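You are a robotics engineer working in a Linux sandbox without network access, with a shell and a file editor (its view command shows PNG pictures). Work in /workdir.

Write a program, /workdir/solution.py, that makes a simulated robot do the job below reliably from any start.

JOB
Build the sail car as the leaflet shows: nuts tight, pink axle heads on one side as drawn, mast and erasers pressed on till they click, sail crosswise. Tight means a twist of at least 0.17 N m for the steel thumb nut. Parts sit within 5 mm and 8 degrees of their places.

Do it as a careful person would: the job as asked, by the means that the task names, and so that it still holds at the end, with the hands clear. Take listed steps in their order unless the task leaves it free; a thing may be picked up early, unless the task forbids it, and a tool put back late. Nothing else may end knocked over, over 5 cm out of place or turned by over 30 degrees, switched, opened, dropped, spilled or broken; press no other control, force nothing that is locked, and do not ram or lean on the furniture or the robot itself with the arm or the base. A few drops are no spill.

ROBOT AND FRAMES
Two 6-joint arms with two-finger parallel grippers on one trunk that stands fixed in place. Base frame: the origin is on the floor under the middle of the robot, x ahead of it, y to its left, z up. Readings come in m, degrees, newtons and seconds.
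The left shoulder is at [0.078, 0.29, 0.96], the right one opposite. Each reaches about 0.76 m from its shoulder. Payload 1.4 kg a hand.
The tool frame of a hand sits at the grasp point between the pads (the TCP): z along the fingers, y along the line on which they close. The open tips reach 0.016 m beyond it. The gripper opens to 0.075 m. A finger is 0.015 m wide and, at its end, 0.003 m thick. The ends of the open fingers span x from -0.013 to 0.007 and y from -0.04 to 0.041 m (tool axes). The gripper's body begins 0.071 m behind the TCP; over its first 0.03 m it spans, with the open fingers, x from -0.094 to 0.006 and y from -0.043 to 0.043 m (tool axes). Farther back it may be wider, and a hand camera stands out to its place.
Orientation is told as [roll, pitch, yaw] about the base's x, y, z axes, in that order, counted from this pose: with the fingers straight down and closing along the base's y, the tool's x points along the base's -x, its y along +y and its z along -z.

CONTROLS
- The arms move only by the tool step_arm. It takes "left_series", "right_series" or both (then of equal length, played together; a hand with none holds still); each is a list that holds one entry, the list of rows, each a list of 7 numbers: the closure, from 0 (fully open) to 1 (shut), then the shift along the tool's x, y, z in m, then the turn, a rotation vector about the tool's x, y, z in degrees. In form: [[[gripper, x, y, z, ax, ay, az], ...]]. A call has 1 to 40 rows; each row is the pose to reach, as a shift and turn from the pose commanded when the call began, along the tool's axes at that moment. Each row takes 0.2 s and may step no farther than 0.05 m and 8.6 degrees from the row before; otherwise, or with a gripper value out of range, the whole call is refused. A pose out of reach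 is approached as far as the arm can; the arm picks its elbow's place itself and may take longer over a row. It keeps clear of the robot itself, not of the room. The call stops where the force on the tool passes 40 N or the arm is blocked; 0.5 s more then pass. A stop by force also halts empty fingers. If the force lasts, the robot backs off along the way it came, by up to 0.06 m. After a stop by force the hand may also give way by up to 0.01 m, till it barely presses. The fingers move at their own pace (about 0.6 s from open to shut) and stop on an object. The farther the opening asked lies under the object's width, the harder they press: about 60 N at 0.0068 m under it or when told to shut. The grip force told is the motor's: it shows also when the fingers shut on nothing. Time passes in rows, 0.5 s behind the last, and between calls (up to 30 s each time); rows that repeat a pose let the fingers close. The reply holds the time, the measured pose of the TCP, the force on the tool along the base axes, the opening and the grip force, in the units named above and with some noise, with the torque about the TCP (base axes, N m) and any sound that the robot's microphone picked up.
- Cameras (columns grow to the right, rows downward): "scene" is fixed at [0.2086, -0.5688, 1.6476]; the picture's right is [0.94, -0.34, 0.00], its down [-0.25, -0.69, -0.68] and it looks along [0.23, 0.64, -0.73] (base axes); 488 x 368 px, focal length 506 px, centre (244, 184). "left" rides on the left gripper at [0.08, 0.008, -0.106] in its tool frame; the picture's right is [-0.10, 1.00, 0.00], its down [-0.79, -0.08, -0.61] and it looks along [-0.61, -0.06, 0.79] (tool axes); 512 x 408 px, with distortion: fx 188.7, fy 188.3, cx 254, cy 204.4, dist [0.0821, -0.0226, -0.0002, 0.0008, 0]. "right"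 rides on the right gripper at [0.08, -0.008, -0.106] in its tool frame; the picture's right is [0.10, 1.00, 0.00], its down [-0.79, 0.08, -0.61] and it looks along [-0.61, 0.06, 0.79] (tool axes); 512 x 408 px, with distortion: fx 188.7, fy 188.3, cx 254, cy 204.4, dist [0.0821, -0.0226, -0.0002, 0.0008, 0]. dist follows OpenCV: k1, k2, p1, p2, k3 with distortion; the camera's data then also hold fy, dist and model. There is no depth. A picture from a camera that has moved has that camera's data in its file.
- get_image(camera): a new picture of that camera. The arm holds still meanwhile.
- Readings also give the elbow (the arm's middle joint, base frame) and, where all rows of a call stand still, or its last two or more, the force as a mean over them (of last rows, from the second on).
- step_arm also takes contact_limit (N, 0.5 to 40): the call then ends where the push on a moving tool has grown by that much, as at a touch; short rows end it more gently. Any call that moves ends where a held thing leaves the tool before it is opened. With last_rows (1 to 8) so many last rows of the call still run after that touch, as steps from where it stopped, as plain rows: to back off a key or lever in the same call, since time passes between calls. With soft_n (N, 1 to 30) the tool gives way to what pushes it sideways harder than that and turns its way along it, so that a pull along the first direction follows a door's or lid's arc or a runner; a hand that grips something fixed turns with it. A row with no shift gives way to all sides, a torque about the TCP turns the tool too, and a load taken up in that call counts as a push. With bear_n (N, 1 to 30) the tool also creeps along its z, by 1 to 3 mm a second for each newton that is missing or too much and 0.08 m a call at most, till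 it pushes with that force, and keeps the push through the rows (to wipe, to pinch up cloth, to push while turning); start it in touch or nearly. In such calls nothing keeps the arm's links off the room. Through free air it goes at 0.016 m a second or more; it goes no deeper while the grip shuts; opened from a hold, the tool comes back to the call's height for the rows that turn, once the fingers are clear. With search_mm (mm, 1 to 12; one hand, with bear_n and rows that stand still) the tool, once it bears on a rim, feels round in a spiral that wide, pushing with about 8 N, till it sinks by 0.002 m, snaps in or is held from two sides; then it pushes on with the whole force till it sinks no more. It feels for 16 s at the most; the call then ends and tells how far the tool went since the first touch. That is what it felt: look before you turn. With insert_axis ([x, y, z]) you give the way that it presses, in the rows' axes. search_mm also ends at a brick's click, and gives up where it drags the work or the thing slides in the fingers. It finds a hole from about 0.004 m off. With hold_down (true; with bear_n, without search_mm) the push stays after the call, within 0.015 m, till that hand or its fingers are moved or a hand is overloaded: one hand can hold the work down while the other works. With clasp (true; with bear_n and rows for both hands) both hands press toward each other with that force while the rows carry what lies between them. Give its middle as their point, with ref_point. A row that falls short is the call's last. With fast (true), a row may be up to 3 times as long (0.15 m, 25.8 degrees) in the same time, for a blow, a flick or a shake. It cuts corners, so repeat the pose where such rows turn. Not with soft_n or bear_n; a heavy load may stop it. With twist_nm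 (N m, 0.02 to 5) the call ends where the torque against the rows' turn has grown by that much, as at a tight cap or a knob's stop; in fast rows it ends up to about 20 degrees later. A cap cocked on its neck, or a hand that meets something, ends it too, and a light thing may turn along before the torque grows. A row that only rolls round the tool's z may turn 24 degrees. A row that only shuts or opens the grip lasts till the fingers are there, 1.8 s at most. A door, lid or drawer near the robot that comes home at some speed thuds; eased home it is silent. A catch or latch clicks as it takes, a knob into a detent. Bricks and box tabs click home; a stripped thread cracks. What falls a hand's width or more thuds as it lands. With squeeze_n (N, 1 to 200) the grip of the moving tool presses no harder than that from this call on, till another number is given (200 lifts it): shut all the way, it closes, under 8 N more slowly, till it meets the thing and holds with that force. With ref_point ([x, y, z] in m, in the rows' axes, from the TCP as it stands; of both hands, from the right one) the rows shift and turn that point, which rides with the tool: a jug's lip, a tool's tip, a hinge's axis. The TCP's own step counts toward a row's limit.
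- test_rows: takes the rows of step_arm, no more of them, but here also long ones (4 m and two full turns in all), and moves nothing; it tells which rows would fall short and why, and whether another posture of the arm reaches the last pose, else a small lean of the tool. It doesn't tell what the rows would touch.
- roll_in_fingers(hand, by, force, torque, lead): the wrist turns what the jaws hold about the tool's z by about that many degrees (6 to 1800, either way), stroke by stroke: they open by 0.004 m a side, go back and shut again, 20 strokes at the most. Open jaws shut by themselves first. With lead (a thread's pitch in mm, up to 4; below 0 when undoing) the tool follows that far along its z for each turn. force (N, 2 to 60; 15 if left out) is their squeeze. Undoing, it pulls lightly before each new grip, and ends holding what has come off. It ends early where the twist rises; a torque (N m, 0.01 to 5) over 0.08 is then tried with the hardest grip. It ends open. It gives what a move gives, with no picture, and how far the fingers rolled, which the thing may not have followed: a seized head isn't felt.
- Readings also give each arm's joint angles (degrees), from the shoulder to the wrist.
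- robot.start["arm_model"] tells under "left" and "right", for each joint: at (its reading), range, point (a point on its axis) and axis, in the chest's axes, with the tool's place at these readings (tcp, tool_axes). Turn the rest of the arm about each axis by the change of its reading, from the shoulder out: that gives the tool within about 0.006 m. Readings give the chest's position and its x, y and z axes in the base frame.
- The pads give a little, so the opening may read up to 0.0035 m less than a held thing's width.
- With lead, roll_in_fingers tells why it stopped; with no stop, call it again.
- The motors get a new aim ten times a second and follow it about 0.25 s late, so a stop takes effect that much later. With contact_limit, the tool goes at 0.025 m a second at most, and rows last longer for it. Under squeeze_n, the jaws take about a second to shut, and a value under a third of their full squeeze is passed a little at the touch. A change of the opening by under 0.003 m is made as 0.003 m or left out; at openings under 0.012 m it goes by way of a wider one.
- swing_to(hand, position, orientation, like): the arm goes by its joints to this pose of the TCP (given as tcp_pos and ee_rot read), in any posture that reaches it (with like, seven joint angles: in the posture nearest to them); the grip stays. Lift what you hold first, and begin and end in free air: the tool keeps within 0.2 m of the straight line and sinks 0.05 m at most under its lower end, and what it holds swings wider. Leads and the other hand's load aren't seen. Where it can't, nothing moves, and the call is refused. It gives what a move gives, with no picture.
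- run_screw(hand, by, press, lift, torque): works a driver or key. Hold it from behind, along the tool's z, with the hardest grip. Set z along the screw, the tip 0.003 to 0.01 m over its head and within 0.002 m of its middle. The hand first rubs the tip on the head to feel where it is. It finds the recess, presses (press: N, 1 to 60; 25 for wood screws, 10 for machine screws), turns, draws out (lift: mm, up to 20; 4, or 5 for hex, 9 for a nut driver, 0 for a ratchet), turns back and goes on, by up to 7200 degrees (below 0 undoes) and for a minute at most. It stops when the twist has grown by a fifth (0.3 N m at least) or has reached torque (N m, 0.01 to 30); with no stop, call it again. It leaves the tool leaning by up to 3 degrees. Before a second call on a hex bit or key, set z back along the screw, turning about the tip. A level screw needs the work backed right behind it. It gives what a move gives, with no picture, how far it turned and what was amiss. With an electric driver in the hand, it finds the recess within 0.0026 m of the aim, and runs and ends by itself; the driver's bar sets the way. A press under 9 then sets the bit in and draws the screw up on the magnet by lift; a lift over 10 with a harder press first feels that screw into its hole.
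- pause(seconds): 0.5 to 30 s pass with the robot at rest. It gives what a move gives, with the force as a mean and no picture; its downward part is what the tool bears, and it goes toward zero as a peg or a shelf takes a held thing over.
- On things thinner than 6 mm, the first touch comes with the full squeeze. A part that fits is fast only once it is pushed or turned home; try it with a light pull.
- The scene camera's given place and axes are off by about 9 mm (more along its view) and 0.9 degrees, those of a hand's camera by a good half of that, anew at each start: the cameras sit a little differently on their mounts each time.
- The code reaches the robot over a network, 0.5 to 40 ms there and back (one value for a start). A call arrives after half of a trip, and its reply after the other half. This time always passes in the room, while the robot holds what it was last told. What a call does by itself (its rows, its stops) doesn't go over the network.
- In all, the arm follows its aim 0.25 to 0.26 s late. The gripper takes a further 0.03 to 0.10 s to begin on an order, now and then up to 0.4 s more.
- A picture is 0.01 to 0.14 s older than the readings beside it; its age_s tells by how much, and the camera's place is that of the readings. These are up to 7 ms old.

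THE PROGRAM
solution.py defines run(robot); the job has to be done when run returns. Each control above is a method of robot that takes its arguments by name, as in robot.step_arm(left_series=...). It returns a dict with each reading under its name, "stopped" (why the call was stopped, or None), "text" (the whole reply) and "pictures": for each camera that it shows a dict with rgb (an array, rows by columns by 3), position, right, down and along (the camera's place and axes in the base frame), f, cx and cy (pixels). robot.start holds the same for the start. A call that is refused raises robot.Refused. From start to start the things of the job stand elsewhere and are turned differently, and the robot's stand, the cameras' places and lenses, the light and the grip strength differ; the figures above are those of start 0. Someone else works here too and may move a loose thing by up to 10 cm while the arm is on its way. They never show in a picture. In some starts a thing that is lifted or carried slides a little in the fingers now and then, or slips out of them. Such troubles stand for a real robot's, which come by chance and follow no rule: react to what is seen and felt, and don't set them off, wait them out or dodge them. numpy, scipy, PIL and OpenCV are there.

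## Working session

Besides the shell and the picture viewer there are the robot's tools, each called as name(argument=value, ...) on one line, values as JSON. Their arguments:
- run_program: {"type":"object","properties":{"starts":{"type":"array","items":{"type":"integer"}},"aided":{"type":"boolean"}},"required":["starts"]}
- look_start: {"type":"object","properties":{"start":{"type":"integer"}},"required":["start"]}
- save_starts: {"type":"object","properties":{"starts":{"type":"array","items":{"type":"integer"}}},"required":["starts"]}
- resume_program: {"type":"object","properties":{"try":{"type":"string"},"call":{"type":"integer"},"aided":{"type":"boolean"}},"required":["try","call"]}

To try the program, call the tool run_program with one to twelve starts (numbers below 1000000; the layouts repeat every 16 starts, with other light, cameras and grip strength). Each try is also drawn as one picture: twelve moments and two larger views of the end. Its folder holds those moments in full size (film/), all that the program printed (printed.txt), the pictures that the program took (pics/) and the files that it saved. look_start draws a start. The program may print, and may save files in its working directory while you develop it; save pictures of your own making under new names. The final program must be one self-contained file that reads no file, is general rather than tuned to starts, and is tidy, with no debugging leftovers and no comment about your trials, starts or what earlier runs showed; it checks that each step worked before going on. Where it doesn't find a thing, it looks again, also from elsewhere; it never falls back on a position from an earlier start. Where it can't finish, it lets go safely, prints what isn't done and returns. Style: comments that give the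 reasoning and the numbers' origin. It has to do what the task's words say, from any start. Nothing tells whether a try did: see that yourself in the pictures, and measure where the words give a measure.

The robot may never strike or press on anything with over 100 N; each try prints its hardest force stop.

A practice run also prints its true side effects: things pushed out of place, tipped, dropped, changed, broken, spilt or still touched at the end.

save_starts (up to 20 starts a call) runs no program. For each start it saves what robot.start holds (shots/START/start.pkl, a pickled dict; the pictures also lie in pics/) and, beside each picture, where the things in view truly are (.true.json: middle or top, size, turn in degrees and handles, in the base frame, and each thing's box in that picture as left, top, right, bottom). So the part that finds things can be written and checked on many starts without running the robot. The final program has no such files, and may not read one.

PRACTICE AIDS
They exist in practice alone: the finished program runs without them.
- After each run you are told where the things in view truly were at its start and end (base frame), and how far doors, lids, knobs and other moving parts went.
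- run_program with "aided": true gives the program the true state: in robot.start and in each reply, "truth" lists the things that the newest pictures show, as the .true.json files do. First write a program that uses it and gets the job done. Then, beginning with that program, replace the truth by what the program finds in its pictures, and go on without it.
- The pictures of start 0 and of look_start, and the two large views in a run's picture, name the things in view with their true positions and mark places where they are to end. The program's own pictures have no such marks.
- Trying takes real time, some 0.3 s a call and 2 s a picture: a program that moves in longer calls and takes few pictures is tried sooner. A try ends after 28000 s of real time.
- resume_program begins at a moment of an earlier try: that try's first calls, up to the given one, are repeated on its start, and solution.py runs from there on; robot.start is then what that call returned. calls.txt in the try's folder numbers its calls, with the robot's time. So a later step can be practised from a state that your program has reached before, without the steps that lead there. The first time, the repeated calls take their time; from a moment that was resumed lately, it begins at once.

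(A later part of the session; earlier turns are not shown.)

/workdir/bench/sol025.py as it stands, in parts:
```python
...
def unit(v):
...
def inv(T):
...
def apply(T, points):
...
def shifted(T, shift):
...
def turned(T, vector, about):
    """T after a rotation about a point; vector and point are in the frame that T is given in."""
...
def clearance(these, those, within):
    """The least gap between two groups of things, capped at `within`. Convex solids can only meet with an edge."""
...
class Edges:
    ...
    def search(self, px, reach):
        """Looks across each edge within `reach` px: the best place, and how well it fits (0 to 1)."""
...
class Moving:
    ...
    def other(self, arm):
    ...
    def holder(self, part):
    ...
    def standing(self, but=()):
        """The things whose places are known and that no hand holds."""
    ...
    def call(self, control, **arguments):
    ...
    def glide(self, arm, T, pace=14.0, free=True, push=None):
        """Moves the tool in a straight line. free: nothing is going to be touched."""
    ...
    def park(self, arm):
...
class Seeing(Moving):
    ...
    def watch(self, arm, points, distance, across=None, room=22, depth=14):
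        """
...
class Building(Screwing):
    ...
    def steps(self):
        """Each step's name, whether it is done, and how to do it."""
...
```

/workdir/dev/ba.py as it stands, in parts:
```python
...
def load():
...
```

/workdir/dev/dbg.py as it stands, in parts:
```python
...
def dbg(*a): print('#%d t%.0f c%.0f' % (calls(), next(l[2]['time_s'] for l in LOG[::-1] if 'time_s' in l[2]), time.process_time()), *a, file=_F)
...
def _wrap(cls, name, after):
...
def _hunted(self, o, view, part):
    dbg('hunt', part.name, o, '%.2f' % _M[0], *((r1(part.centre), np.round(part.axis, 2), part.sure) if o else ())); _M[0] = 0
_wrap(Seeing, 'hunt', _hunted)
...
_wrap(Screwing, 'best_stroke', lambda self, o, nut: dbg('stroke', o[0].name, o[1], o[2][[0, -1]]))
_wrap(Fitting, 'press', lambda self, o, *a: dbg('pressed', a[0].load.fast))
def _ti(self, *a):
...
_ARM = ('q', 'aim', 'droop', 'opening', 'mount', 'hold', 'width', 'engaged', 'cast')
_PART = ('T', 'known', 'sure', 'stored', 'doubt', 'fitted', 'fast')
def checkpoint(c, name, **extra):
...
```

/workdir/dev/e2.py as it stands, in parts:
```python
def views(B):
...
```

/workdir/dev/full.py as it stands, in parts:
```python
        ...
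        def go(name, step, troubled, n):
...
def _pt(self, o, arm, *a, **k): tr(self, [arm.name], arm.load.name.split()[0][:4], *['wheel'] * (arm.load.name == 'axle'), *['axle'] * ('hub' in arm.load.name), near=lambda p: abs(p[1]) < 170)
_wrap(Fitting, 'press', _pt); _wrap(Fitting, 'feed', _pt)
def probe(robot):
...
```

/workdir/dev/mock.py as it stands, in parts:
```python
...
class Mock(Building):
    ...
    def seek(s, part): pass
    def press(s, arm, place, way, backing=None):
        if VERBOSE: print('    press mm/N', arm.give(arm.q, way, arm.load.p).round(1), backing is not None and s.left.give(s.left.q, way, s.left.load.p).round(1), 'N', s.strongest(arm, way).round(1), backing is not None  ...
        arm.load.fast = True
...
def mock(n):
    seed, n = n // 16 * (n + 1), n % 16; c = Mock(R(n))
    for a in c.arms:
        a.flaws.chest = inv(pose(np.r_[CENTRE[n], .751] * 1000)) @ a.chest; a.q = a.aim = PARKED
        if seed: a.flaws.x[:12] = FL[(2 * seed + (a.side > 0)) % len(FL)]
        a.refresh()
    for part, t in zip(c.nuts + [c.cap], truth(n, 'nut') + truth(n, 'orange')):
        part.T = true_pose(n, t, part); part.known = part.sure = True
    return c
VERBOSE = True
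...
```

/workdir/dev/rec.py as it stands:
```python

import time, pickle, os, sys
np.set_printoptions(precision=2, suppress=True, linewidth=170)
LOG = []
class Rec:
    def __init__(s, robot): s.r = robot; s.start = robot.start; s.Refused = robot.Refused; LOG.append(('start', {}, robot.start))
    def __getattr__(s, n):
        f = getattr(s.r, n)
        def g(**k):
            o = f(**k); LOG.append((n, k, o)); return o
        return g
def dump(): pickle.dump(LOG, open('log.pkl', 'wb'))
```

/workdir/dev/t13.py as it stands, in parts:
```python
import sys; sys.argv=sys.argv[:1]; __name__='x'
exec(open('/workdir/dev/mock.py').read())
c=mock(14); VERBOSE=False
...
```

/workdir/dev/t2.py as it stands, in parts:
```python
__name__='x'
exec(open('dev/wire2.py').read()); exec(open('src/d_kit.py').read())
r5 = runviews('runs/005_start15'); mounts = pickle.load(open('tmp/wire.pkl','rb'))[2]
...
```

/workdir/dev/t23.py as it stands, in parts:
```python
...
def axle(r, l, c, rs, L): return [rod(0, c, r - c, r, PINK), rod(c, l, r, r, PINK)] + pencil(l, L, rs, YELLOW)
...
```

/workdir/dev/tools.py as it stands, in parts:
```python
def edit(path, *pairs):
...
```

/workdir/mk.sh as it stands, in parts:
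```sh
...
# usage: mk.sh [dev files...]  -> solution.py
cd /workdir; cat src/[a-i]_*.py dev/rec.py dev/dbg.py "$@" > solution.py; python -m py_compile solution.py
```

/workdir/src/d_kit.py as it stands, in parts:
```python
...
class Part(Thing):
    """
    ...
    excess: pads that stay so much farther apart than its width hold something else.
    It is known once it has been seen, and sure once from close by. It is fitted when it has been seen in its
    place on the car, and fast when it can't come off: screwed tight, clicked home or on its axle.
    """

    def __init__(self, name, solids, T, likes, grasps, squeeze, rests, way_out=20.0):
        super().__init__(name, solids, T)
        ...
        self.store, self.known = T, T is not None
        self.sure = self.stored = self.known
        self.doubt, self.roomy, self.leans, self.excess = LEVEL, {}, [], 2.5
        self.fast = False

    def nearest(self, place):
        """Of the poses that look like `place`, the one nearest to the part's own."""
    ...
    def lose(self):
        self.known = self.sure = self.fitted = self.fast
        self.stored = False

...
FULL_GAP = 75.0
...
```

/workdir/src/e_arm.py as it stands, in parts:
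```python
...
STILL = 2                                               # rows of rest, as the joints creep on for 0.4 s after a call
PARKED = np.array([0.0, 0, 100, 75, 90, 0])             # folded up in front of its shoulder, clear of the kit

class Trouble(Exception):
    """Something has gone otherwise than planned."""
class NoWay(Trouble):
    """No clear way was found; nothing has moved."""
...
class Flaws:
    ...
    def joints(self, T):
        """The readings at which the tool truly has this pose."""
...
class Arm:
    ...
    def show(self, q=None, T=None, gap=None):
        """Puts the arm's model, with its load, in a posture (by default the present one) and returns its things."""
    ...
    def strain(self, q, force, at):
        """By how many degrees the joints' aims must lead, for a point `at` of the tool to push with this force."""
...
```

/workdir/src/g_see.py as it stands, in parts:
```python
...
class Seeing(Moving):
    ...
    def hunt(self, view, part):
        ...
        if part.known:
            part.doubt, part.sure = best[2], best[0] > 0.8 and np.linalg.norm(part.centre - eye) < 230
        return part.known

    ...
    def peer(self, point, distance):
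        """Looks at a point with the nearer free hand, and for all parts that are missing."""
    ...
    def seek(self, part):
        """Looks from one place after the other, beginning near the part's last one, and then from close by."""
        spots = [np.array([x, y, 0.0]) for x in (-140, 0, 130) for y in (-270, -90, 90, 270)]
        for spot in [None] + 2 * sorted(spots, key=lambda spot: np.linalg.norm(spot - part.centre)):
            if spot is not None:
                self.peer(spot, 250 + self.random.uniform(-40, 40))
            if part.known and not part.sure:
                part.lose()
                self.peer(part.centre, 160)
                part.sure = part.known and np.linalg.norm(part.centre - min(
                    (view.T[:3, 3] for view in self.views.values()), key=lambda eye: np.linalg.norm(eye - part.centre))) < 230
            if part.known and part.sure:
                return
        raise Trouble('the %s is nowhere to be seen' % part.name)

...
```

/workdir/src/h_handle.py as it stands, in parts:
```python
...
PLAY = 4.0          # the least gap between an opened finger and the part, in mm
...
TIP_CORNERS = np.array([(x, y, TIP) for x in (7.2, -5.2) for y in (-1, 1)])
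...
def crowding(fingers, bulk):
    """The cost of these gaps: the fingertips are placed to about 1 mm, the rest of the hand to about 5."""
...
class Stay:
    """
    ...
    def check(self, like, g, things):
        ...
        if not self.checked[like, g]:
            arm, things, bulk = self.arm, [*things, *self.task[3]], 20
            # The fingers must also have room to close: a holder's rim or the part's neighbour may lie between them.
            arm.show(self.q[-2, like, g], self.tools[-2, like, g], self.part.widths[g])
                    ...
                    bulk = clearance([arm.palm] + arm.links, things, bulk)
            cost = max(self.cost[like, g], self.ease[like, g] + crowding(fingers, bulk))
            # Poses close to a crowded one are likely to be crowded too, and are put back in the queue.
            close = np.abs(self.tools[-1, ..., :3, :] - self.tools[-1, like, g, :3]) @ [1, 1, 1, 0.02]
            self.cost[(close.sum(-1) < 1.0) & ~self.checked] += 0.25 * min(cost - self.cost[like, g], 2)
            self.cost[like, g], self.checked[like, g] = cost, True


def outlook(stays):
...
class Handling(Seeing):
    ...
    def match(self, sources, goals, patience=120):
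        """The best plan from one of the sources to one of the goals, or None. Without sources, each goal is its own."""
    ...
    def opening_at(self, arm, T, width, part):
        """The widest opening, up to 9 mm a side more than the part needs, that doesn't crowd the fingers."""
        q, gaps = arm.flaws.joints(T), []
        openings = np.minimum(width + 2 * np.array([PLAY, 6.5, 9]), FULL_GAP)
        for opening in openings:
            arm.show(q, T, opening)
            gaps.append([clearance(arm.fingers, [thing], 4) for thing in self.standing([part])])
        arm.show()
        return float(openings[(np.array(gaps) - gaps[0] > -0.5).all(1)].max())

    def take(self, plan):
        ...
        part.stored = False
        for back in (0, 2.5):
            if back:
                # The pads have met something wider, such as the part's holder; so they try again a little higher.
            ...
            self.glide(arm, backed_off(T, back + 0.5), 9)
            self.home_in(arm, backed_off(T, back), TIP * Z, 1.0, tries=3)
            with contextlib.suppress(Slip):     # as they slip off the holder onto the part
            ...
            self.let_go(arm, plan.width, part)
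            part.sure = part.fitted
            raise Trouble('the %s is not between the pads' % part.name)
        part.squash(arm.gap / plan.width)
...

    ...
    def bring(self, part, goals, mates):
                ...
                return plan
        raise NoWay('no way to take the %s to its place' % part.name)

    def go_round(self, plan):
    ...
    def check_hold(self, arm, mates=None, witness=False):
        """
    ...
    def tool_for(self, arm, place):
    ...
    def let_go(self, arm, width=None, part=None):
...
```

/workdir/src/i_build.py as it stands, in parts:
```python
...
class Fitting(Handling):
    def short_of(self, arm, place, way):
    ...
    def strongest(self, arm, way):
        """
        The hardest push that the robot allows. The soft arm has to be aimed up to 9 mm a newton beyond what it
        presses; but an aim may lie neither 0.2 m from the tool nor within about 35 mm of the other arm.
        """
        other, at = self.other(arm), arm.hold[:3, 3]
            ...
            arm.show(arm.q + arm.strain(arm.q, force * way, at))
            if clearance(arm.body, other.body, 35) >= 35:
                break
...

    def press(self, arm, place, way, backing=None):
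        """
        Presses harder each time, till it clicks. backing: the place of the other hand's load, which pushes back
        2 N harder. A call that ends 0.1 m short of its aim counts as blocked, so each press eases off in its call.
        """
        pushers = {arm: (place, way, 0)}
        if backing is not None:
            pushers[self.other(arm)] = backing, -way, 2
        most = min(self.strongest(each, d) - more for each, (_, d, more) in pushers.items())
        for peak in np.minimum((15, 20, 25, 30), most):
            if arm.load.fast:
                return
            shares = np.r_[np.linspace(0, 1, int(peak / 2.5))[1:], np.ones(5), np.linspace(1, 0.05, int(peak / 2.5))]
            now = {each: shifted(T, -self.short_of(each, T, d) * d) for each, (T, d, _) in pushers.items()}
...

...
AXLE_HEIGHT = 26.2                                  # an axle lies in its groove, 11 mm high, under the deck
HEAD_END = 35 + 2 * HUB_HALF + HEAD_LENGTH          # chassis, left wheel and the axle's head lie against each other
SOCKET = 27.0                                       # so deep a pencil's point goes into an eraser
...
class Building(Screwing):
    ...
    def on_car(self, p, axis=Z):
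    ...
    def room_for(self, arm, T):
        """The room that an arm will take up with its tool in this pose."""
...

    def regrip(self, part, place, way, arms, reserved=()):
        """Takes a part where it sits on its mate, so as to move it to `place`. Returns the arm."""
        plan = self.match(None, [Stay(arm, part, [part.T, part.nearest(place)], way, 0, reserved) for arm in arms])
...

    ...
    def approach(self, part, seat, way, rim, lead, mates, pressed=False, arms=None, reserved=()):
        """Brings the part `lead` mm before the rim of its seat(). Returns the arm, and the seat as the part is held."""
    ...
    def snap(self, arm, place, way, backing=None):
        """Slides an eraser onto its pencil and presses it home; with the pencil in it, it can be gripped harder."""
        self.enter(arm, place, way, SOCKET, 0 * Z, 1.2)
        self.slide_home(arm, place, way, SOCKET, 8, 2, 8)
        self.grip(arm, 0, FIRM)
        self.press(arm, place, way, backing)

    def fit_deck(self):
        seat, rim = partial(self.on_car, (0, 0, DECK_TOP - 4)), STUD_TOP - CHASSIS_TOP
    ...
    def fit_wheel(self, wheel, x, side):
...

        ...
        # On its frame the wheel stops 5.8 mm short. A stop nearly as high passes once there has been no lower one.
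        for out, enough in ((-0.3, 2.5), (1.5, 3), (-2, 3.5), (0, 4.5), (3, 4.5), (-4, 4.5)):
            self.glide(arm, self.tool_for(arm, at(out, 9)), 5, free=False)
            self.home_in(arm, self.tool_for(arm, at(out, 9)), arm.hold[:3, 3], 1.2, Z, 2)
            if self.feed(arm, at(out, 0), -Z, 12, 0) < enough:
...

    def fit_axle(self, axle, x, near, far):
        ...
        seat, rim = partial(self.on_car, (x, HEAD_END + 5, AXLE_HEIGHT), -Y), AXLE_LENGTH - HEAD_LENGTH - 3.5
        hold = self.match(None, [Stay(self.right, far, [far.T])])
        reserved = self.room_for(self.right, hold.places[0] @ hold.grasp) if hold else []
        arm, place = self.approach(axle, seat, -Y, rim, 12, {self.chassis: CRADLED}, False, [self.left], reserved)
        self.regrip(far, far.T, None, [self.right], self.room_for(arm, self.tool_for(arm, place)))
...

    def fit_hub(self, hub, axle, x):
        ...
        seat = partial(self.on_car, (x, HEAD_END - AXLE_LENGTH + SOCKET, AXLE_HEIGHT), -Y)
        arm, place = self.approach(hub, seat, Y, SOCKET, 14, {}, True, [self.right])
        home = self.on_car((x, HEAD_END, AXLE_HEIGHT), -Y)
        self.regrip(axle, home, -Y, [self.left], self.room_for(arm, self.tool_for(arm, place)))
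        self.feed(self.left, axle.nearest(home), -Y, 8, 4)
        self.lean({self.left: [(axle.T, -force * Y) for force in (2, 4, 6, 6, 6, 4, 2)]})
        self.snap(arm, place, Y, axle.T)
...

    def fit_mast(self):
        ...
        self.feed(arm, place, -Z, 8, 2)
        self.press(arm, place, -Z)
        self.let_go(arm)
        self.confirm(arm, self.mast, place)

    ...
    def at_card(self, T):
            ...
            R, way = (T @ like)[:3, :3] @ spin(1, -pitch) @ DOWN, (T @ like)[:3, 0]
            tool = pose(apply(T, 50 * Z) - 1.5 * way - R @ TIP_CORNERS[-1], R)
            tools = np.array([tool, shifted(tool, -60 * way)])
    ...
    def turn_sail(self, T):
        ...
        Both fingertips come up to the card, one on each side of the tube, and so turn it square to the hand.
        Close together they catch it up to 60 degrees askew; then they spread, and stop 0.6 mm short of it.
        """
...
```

View /workdir/tmp/a.png

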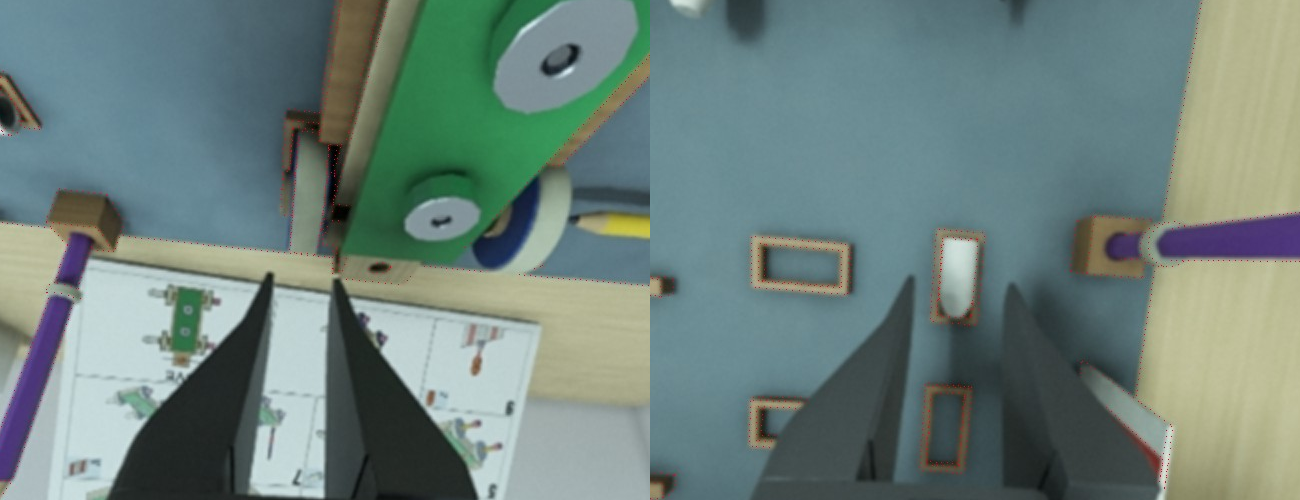

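```bash
cd /workdir && cat > /tmp/ed2.py <<'EOF'
exec(open('/workdir/dev/tools.py').read())
edit('src/h_handle.py',
("""            arm, things, bulk = self.arm, [*things, *self.task[3]], 20
""", """            (poses, way, _, reserved), arm, bulk = self.task, self.arm, 20
            things = [*things, *reserved]
"""),
("""            cost = max(self.cost[like, g], self.ease[like, g] + crowding(fingers, bulk))
""", """            cost = max(self.cost[like, g], self.ease[like, g] + crowding(fingers, bulk))
            if way is not None and reserved and cost < np.inf:
                # To press, the arm is aimed well beyond its place, and that aim too has to keep off the other arm.
                q, at = self.q[-2, like, g], apply(inv(self.tools[-2, like, g]), poses[-1][:3, 3])
                arm.show(q + arm.strain(q, 20 * way, at))
                cost += ((APART - clearance(arm.body, reserved, APART)) / 5) ** 2
"""),
("""        \"\"\"The widest opening, up to 9 mm a side more than the part needs, that doesn't crowd the fingers.\"\"\"
        q, gaps = arm.flaws.joints(T), []
        openings = np.minimum(width + 2 * np.array([PLAY, 6.5, 9]), FULL_GAP)
        for opening in openings:
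            arm.show(q, T, opening)
            gaps.append([clearance(arm.fingers, [thing], 4) for thing in self.standing([part])])
        arm.show()
        return float(openings[(np.array(gaps) - gaps[0] > -0.5).all(1)].max())
""", """        \"\"\"The opening, up to 9 mm a side more than the part needs, that is least likely to touch it or its neighbours.\"\"\"
        q, risks = arm.flaws.joints(T), []
        openings = np.minimum(width + 2 * np.linspace(PLAY, 9, 5), FULL_GAP)
        for opening in openings:
            arm.show(q, T, opening)
            gaps = [(opening - width) / 2] * 2 + [clearance(arm.fingers, [thing], 9) for thing in self.standing([part])]
            risks.append(np.exp(-np.array(gaps) / 1.5).sum())
        arm.show()
        return float(openings[np.argmin(risks)])
"""),
("        for back in (0, 2.5):\n", "        for back in (0, 1.5, 3):\n"),
("TIP * Z, 1.0, tries=3)", "TIP * Z, 1.0, tries=4)"),
("""        raise NoWay('no way to take the %s to its place' % part.name)
""", """        if not self.holder(part):
            part.lose()     # it may not lie as it seemed to
        raise NoWay('no way to take the %s to its place' % part.name)
"""))
edit('src/e_arm.py', ("PARKED = np.array([0.0, 0, 100, 75, 90, 0]) ", """APART = 35.0                                            # the robot refuses an aim that is nearer to the other arm
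PARKED = np.array([0.0, 0, 100, 75, 90, 0]) """))
edit('src/g_see.py',
("""            part.doubt, part.sure = best[2], best[0] > 0.8 and np.linalg.norm(part.centre - eye) < 230
""", """            part.doubt, part.merit = best[2], best[0] * (np.linalg.norm(part.centre - eye) < 230)
"""),
("""        \"\"\"Looks from one place after the other, beginning near the part's last one, and then from close by.\"\"\"
""", """        \"\"\"
        Looks from one place after the other, beginning near the part's last one, and then from close by.
        A poor likeness, such as a drawing on the leaflet gives, will only do in the second round.
        \"\"\"
"""),
("""        for spot in [None] + 2 * sorted(spots, key=lambda spot: np.linalg.norm(spot - part.centre)):
""", """        for n, spot in enumerate([None] + 2 * sorted(spots, key=lambda spot: np.linalg.norm(spot - part.centre))):
"""),
("""            if part.known and not part.sure:
                part.lose()
                self.peer(part.centre, 160)
                part.sure = part.known and np.linalg.norm(part.centre - min(
                    (view.T[:3, 3] for view in self.views.values()), key=lambda eye: np.linalg.norm(eye - part.centre))) < 230
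            if part.known and part.sure:
                return
""", """            if part.known and part.merit < 0.8:
                part.lose()
                self.peer(part.centre, 160)
            if part.known and part.merit > (0.72 if n <= len(spots) else 0):
                part.merit = 1
                return
            part.lose()
"""))
edit('src/d_kit.py',
("""    It is known once it has been seen, and sure once from close by. It is fitted when it has been seen in its
    place on the car, and fast when it can't come off: screwed tight, clicked home or on its axle.
""", """    It is known once it has been seen; merit tells how good the likeness was from close by. It is fitted when it
    has been seen in its place on the car, and fast when it can't come off: screwed tight, clicked home or on its axle.
"""),
("        self.sure = self.stored = self.known\n", "        self.merit = self.stored = self.known\n"),
("        self.known = self.sure = self.fitted = self.fast\n", "        self.known = self.merit = self.fitted = self.fast\n"))
edit('src/h_handle.py', ("            part.sure = part.fitted\n", "            part.merit = part.fitted\n"))
edit('src/i_build.py',
("""        presses; but an aim may lie neither 0.2 m from the tool nor within about 35 mm of the other arm.
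""", """        presses; but an aim may lie neither 0.2 m from the tool nor close to the other arm.
"""),
("            if clearance(arm.body, other.body, 35) >= 35:", "            if clearance(arm.body, other.body, APART) >= APART:"),
("""    def press(self, arm, place, way, backing=None):
        \"\"\"
        Presses harder each time, till it clicks. backing: the place of the other hand's load, which pushes back
        2 N harder. A call that ends 0.1 m short of its aim counts as blocked, so each press eases off in its call.
        \"\"\"
        pushers = {arm: (place, way, 0)}
        if backing is not None:
            pushers[self.other(arm)] = backing, -way, 2
        most = min(self.strongest(each, d) - more for each, (_, d, more) in pushers.items())
        for peak in np.minimum((15, 20, 25, 30), most):
            if arm.load.fast:
                return
""", """    def press(self, arm, place, way, peaks, backing=None):
        \"\"\"
        Presses with one force after the other, till it clicks. backing: the place of the other hand's load, which
        pushes back 2 N harder. A call that ends 0.1 m short of its aim counts as blocked, so each press eases off.
        \"\"\"
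        pushers = {arm: (place, way, 0)}
        if backing is not None:
            pushers[self.other(arm)] = backing, -way, 2
        most = min(self.strongest(each, d) - more for each, (_, d, more) in pushers.items())
        for peak in np.minimum(peaks, most):
            if arm.load.fast:
                return
"""),
("""        \"\"\"Slides an eraser onto its pencil and presses it home; with the pencil in it, it can be gripped harder.\"\"\"
""", """        \"\"\"
        Slides an eraser onto its pencil and presses it home; with the pencil in it, it can be gripped harder.
        It doesn't click while it is 7 degrees aslant, which it can be between the pads; so both slants are tried.
        \"\"\"
"""),
("""        self.press(arm, place, way, backing)

""", """        for slant, peaks in ((0, (15, 20, 25)), (6, (22,)), (-6, (22,)), (0, (30,))):
            self.press(arm, turned(place, slant * arm.T[:3, 1], apply(place, SOCKET / 2 * Z)), way, peaks, backing)
        if not arm.load.fast:
            # Left loose it would droop, so it is drawn off for another go. One that won't come off is home.
            self.glide(arm, self.tool_for(arm, shifted(place, -(SOCKET + 10) * way)), 7, free=False)
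            arm.engaged = arm.load.fast = self.short_of(arm, place, way) < 10
            if not arm.engaged:
                raise Trouble('the %s does not click' % arm.load.name)

"""),
("""        self.press(arm, place, -Z)
        self.let_go(arm)
""", """        self.press(arm, place, -Z, (15, 20, 25, 30))
        if not self.mast.fast:
            raise Trouble('the mast does not click')
        self.let_go(arm)
"""),
("""        arm, place = self.approach(hub, seat, Y, SOCKET, 14, {}, True, [self.right])
        home = self.on_car((x, HEAD_END, AXLE_HEIGHT), -Y)
""", """        home = self.on_car((x, HEAD_END, AXLE_HEIGHT), -Y)
        reserved = self.room_to_hold(self.left, axle, axle.nearest(home), -Y)
        arm, place = self.approach(hub, seat, Y, SOCKET, 14, {}, True, [self.right], reserved)
"""),
("""        hold = self.match(None, [Stay(self.right, far, [far.T])])
        reserved = self.room_for(self.right, hold.places[0] @ hold.grasp) if hold else []
""", """        reserved = self.room_to_hold(self.right, far, far.T)
"""),
("""    def regrip(self, part, place, way, arms, reserved=()):
""", """    def room_to_hold(self, arm, part, place, way=None):
        \"\"\"The room that an arm would best like to have for holding a part in this place.\"\"\"
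        plan = self.match(None, [Stay(arm, part, [place], way)])
        return self.room_for(arm, plan.places[0] @ plan.grasp) if plan else []

    def regrip(self, part, place, way, arms, reserved=()):
"""),
("""        for out, enough in ((-0.3, 2.5), (1.5, 3), (-2, 3.5), (0, 4.5), (3, 4.5), (-4, 4.5)):
            self.glide(arm, self.tool_for(arm, at(out, 9)), 5, free=False)
""", """        for out, enough in ((-0.3, 2.5), (0, 2.5), (1.5, 3), (-2, 3.5), (3, 4.5), (-4, 4.5)):
            if not out:
                # The hand's own camera sees the wheel edge on, and misses a slide.
                self.glide(arm, self.tool_for(arm, at(2, 16)), 7, free=False)
                self.check_hold(arm, witness=True)
            self.glide(arm, self.tool_for(arm, at(out, 9)), 5, free=False)
"""),
("apply(T, 50 * Z) - 1.5 * way - R @ TIP_CORNERS[-1]", "apply(T, 50 * Z) - 0.3 * way - R @ TIP_CORNERS[-1]"),
("then they spread, and stop 0.6 mm short of it.", "then they spread, and go on till both just touch."))
edit('dev/mock.py', ("def press(s, arm, place, way, backing=None):\n", "def press(s, arm, place, way, peaks, backing=None):\n        if arm.load.fast: return\n"), ("part.known = part.sure = True", "part.known = part.merit = True"))
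edit('dev/dbg.py', ("np.round(part.axis, 2), part.sure)", "np.round(part.axis, 2), bool(part.merit))"), ("'known', 'sure', 'stored'", "'known', 'merit', 'stored'"),
 ("_wrap(Fitting, 'press', lambda self, o, *a: dbg('pressed', a[0].load.fast))", "_wrap(Fitting, 'strongest', lambda self, o, arm, way: arm.load.fast or dbg('  strongest', arm.name, o.round(1)))\n_wrap(Building, 'snap', lambda self, o, *a: dbg('pressed', a[0].load.fast))"))
edit('dev/full.py', ("_wrap(Fitting, 'press', _pt);", "_wrap(Building, 'snap', _pt);"))
EOF
python /tmp/ed2.py && grep -n "sure" src/*.py dev/lib.py dev/dbg.py; ./mk.sh dev/full.py; bash /tmp/mk2.sh hub
```

```text
src/d_kit.py:4:# The kit. Its sizes were measured in close-up pictures. The board's frame has its origin in the
src/e_arm.py:165:        origin, closure = chain(self.aim, self.side)[2], float(np.clip(1 - self.opening / FULL_GAP, 0, 1))
src/e_arm.py:167:        return [[closure, *map(float, step[:3] / 1000), *map(float, step[3:])] for step in steps]

16 0: hub R 12.3 | axle L 17.1 | N 23 32 | hub R 13.0 | axle L 19.4 | N 17.6 19 | 
17 1: hub R 14.4 | axle L 17.1 | N 32 32 | hub R 11.6 | axle L 19.0 | N 16.2 19 | 
18 2: hub R 12.3 | axle L 17.0 | N 23 32 | hub R 13.1 | axle L 19.4 | N 17.6 19 | 
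19 3: hub R 12.1 | axle L 19.4 | N 20.2 28 | hub R 13.0 | axle L 19.4 | N 17.9 19 | 
20 4: hub R 12.5 | axle L 17.3 | N 24 28 | hub R 10.5 | axle L 19.0 | N 22 19 | 
21 5: hub R 11.5 | axle L 16.8 | N 32 32 | hub R 11.6 | axle L 17.3 | N 32 32 | 
22 6: hub R 14.7 | axle L 17.2 | N 18.2 32 | hub R 14.5 | axle L 17.1 | N 26.3 24 | 
23 7: hub R 11.7 | axle L 16.6 | N 32 32 | hub R 10.8 | axle L 16.8 | N 31.7 28 | 
24 8: hub R 9.1 | axle L 18.6 | N 32 29 | hub R 11.0 | axle L 19.0 | N 20 20 | 
25 9: hub R 15.4 | axle L 19.0 | N 26 32 | hub R 11.6 | axle L 16.6 | N 31.8 28 | 
26 10: hub R 12.5 | axle L 16.7 | N 32 32 | hub R 11.4 | axle L 16.8 | N 32 29 | 
27 11: hub R 12.2 | axle L 17.2 | N 32 32 | hub R 10.6 | axle L 19.0 | N 22 19 | 
28 12: hub R 12.3 | axle L 16.9 | N 23 32 | hub R 12.2 | axle L 19.3 | N 16.1 20 | 
29 13: hub R 14.8 | axle L 17.2 | N 18.3 32 | hub R 14.1 | axle L 17.1 | N 21.8 25 | 
30 14: hub R 13.8 | axle L 17.3 | N 22 32 | hub R 14.0 | axle L 16.8 | N 20.5 25 | 
31 15: hub R 14.6 | axle L 17.0 | N 18.2 32 | hub R 14.1 | axle L 16.8 | N 22.5 25 | 
```

```bash
cd /workdir && grep -h "sail 0" runs/025_start*/dbg.txt | grep "mast 0" | sed -E 's/ x\[[^]]*\]//g; s/  +/ /g' | cut -c1-130 | head -12; python - <<'EOF'
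import cv2,glob,numpy as np,re
ims=[]
for s in (81,94):
    l=[l for l in open(f'/workdir/runs/025_start{s}/dbg.txt') if 'sail 0' in l and 'mast 0' in l][0]
    m=re.search(r'L(\d+) (\w)',l); ims.append(cv2.resize(cv2.imread(f'/workdir/runs/025_start{s}/look{int(m[1]):03d}{m[2]}.jpg'),None,fx=.7,fy=.7))
cv2.imwrite('/workdir/tmp/a.png',np.hstack(ims))
EOF
```

```text
#568 t928 c60 L98 r 0.95 n453 | sail 0.90/0.00 t0.03 n224 p[103.8 0.7 192.9] z[-0.01 0. 1. ] E[ 0 -1 0] | mast 0.93/0.93 t0.77 n99
#548 t911 c69 L101 r 0.94 n344 | sail 0.61/0.00 t0.06 n97 p[100. -1.1 188.5] z[0. 0.01 1. ] E[-1 -1 0] | mast 0.90/0.90 t0.72 n87 
#567 t944 c64 L101 r 0.83 n295 | sail 0.73/0.00 t0.06 n72 p[100.1 0.8 188. ] z[0. 0.01 1. ] E[-1 -3 0] | mast 0.91/0.91 t0.72 n84 
#589 t951 c67 L99 r 0.90 n640 | sail 0.35/0.00 t0.10 n125 p[102.8 -2. 192.2] z[0. 0. 1.] E[-1 -2 0] | mast 0.86/0.86 t0.63 n65 p[1
#476 t792 c58 L97 r 0.94 n651 | sail 0.56/0.00 t0.17 n218 p[104.2 2.7 193.1] z[0.01 0. 1. ] E[0 0 1] | mast 0.89/0.89 t0.71 n47 p[
#545 t892 c68 L114 r 0.94 n556 | sail 0.54/0.54 t0.39 n81 p[103.9 -4.1 189.6] z[0.01 0.01 1. ] E[-1 0 0] | mast 0.90/0.90 t0.68 n8
#613 t1039 c94 L115 r 0.95 n441 | sail 0.87/0.00 t0.03 n180 p[100.4 -1.5 193.8] z[-0.01 0. 1. ] E[-2 -2 -2] | mast 0.84/0.84 t0.76
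#499 t855 c57 L92 l 0.94 n860 | sail 0.55/0.55 t0.43 n112 p[104.3 -1. 190.2] z[0. 0. 1.] E[0 0 0] | mast 0.83/0.83 t0.80 n75 p[103
#503 t853 c60 L95 r 0.95 n685 | sail 0.81/0.00 t0.04 n275 p[107.6 0.4 197.4] z[-0.01 0. 1. ] E[-1 -2 0] | mast 0.82/0.82 t0.74 n85
#605 t1008 c68 L106 r 0.00 n310 | sail 0.58/0.00 t0.06 n184 p[101.3 0.6 190.3] z[ 0. -0.01 1. ] E[-1 -3 0] | mast 0.94/0.94 t0.74 
```

View /workdir/tmp/a.png

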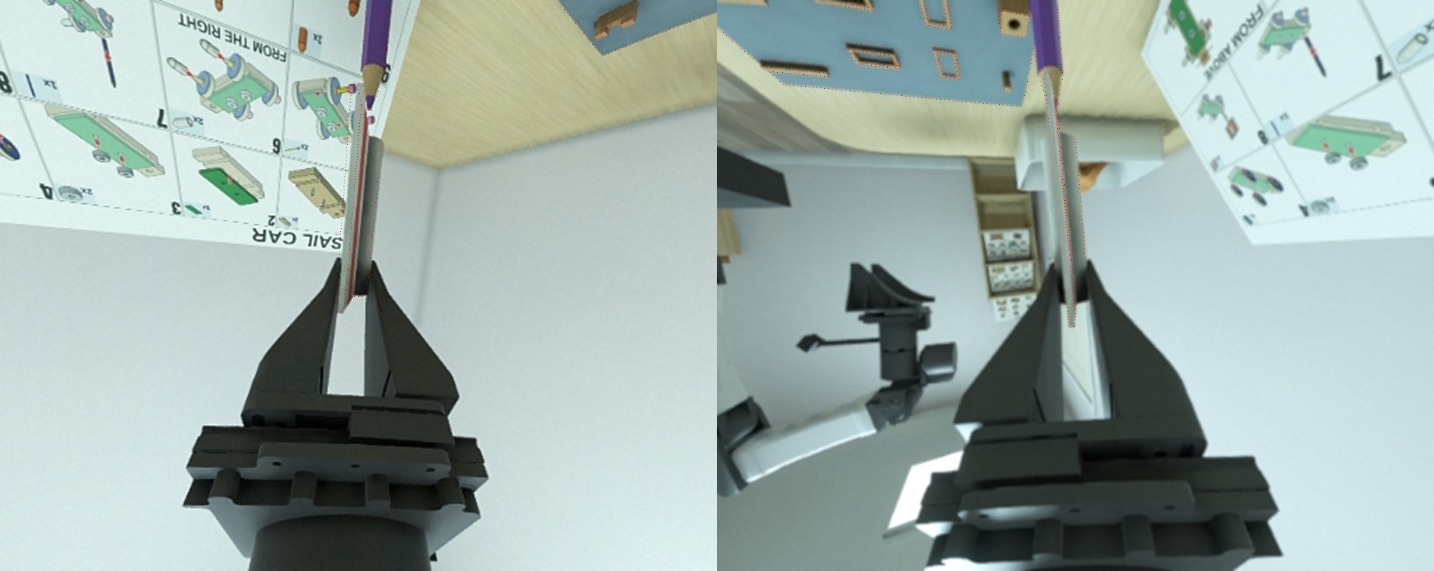

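```bash
cd /workdir && cat > /tmp/w1.py <<'EOF'
import sys; argv=sys.argv; sys.argv=['x']; __name__='m'
exec(open('/workdir/dev/mock.py').read()); VERBOSE=False
def ch(s, arm, mates=None, witness=False):
    part, other = arm.load, s.other(arm)
    if other.load or part.name not in ('sail','mast eraser','mast','wheel'): return
    for d in (170,240,320):
        t0=time.process_time()
        try:
            s.watch(other, [part.centre], d, [part.centre - (arm.T @ arm.mount)[:3, 3]], 22, arm.width / 2 + 9)
            line=unit(part.centre-(other.T@other.mount)[:3,3]); own=unit(part.centre-(arm.T@arm.mount)[:3,3])
            print(part.name[-5:], d, '%.1f/%.1f'%(abs(line@own), abs(line@arm.T[:3,1])), end=' | '); s.park(other); return
        except NoWay: pass
    print(part.name,'NONE',end=' | ')
Mock.check_hold=ch
for n in eval(argv[1]):
    c=mock(n); print('\n',n%16,end=': ')
    for name,done,step in c.steps():
        if not done: step()
EOF
(timeout 500 python /tmp/w1.py "[16,17,20,21]" > /tmp/m1.txt 2>&1 &  timeout 500 python /tmp/w1.py "[22,24,30]" > /tmp/m2.txt 2>&1; wait); cat /tmp/m1.txt /tmp/m2.txt
```

```text
 0: raser 320 0.2/0.8 | wheel 240 0.7/0.7 | wheel 240 0.4/0.9 | wheel 240 0.5/0.8 | wheel 320 0.3/0.8 | mast 240 0.3/0.8 | sail 240 0.1/0.9 | raser 240 0.1/0.9 | 
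 1: raser 320 0.4/0.9 | wheel 320 0.2/0.9 | wheel 320 0.3/0.9 | wheel 240 0.3/0.9 | wheel 320 0.2/0.9 | mast 240 0.3/0.8 | sail 240 0.0/0.9 | raser 240 0.6/0.8 | 
 4: raser 320 0.1/0.8 | wheel 240 0.5/0.8 | wheel 320 0.3/0.9 | wheel 240 0.3/0.9 | wheel 320 0.3/0.9 | mast 240 0.5/0.8 | sail 240 0.0/0.9 | raser 240 0.4/0.9 | 
 5: raser 320 0.0/0.3 | wheel 320 0.2/0.9 | wheel 240 0.4/0.9 | wheel 240 0.7/0.5 | wheel 320 0.3/0.9 | mast 240 0.2/0.9 | sail 240 0.3/0.9 | raser 240 0.1/0.9 | 
 6: raser 320 0.2/0.0 | wheel 240 0.4/0.9 | wheel 240 0.4/0.9 | wheel 320 0.2/0.9 | wheel 240 0.7/0.7 | mast 240 0.4/0.9 | mast 240 0.4/0.9 | sail 240 0.2/0.9 | raser 240 0.5/0.8 | 
 8: raser 320 0.1/0.9 | wheel 320 0.2/0.9 | wheel 240 0.4/0.9 | wheel 240 0.5/0.8 | wheel 240 0.3/0.9 | mast 240 0.5/0.8 | sail 240 0.4/0.6 | raser 240 0.1/0.9 | 
 14: wheel 240 0.4/0.9 | wheel 240 0.4/0.9 | wheel 320 0.2/0.9 | wheel 240 0.4/0.9 | mast 240 0.2/1.0 | sail 240 0.1/0.9 | mast eraser NONE | 
```

```bash
cd /workdir; ls; wc -l src/*.py; cat mk.sh; ls runs | tail -20
```

```text
__pycache__
bench
dev
mk.sh
pics
runs
shots
solution.py
src
start0
tmp
   102 src/a_head.py
   495 src/b_vision.py
    68 src/c_kin.py
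   272 src/d_kit.py
   227 src/e_arm.py
   187 src/f_move.py
   315 src/g_see.py
   375 src/h_handle.py
   634 src/i_build.py
  2675 total
#!/bin/bash
# usage: mk.sh [dev files...]  -> solution.py
cd /workdir; cat src/[a-i]_*.py dev/rec.py dev/dbg.py "$@" > solution.py; python -m py_compile solution.py
022_start72
022_start73
022_start75
022_start77
022_start78
023_start64
024_start80
024_start84
025_start100
025_start81
025_start82
025_start83
025_start85
025_start86
025_start88
025_start91
025_start93
025_start94
025_start95
025_start96
```

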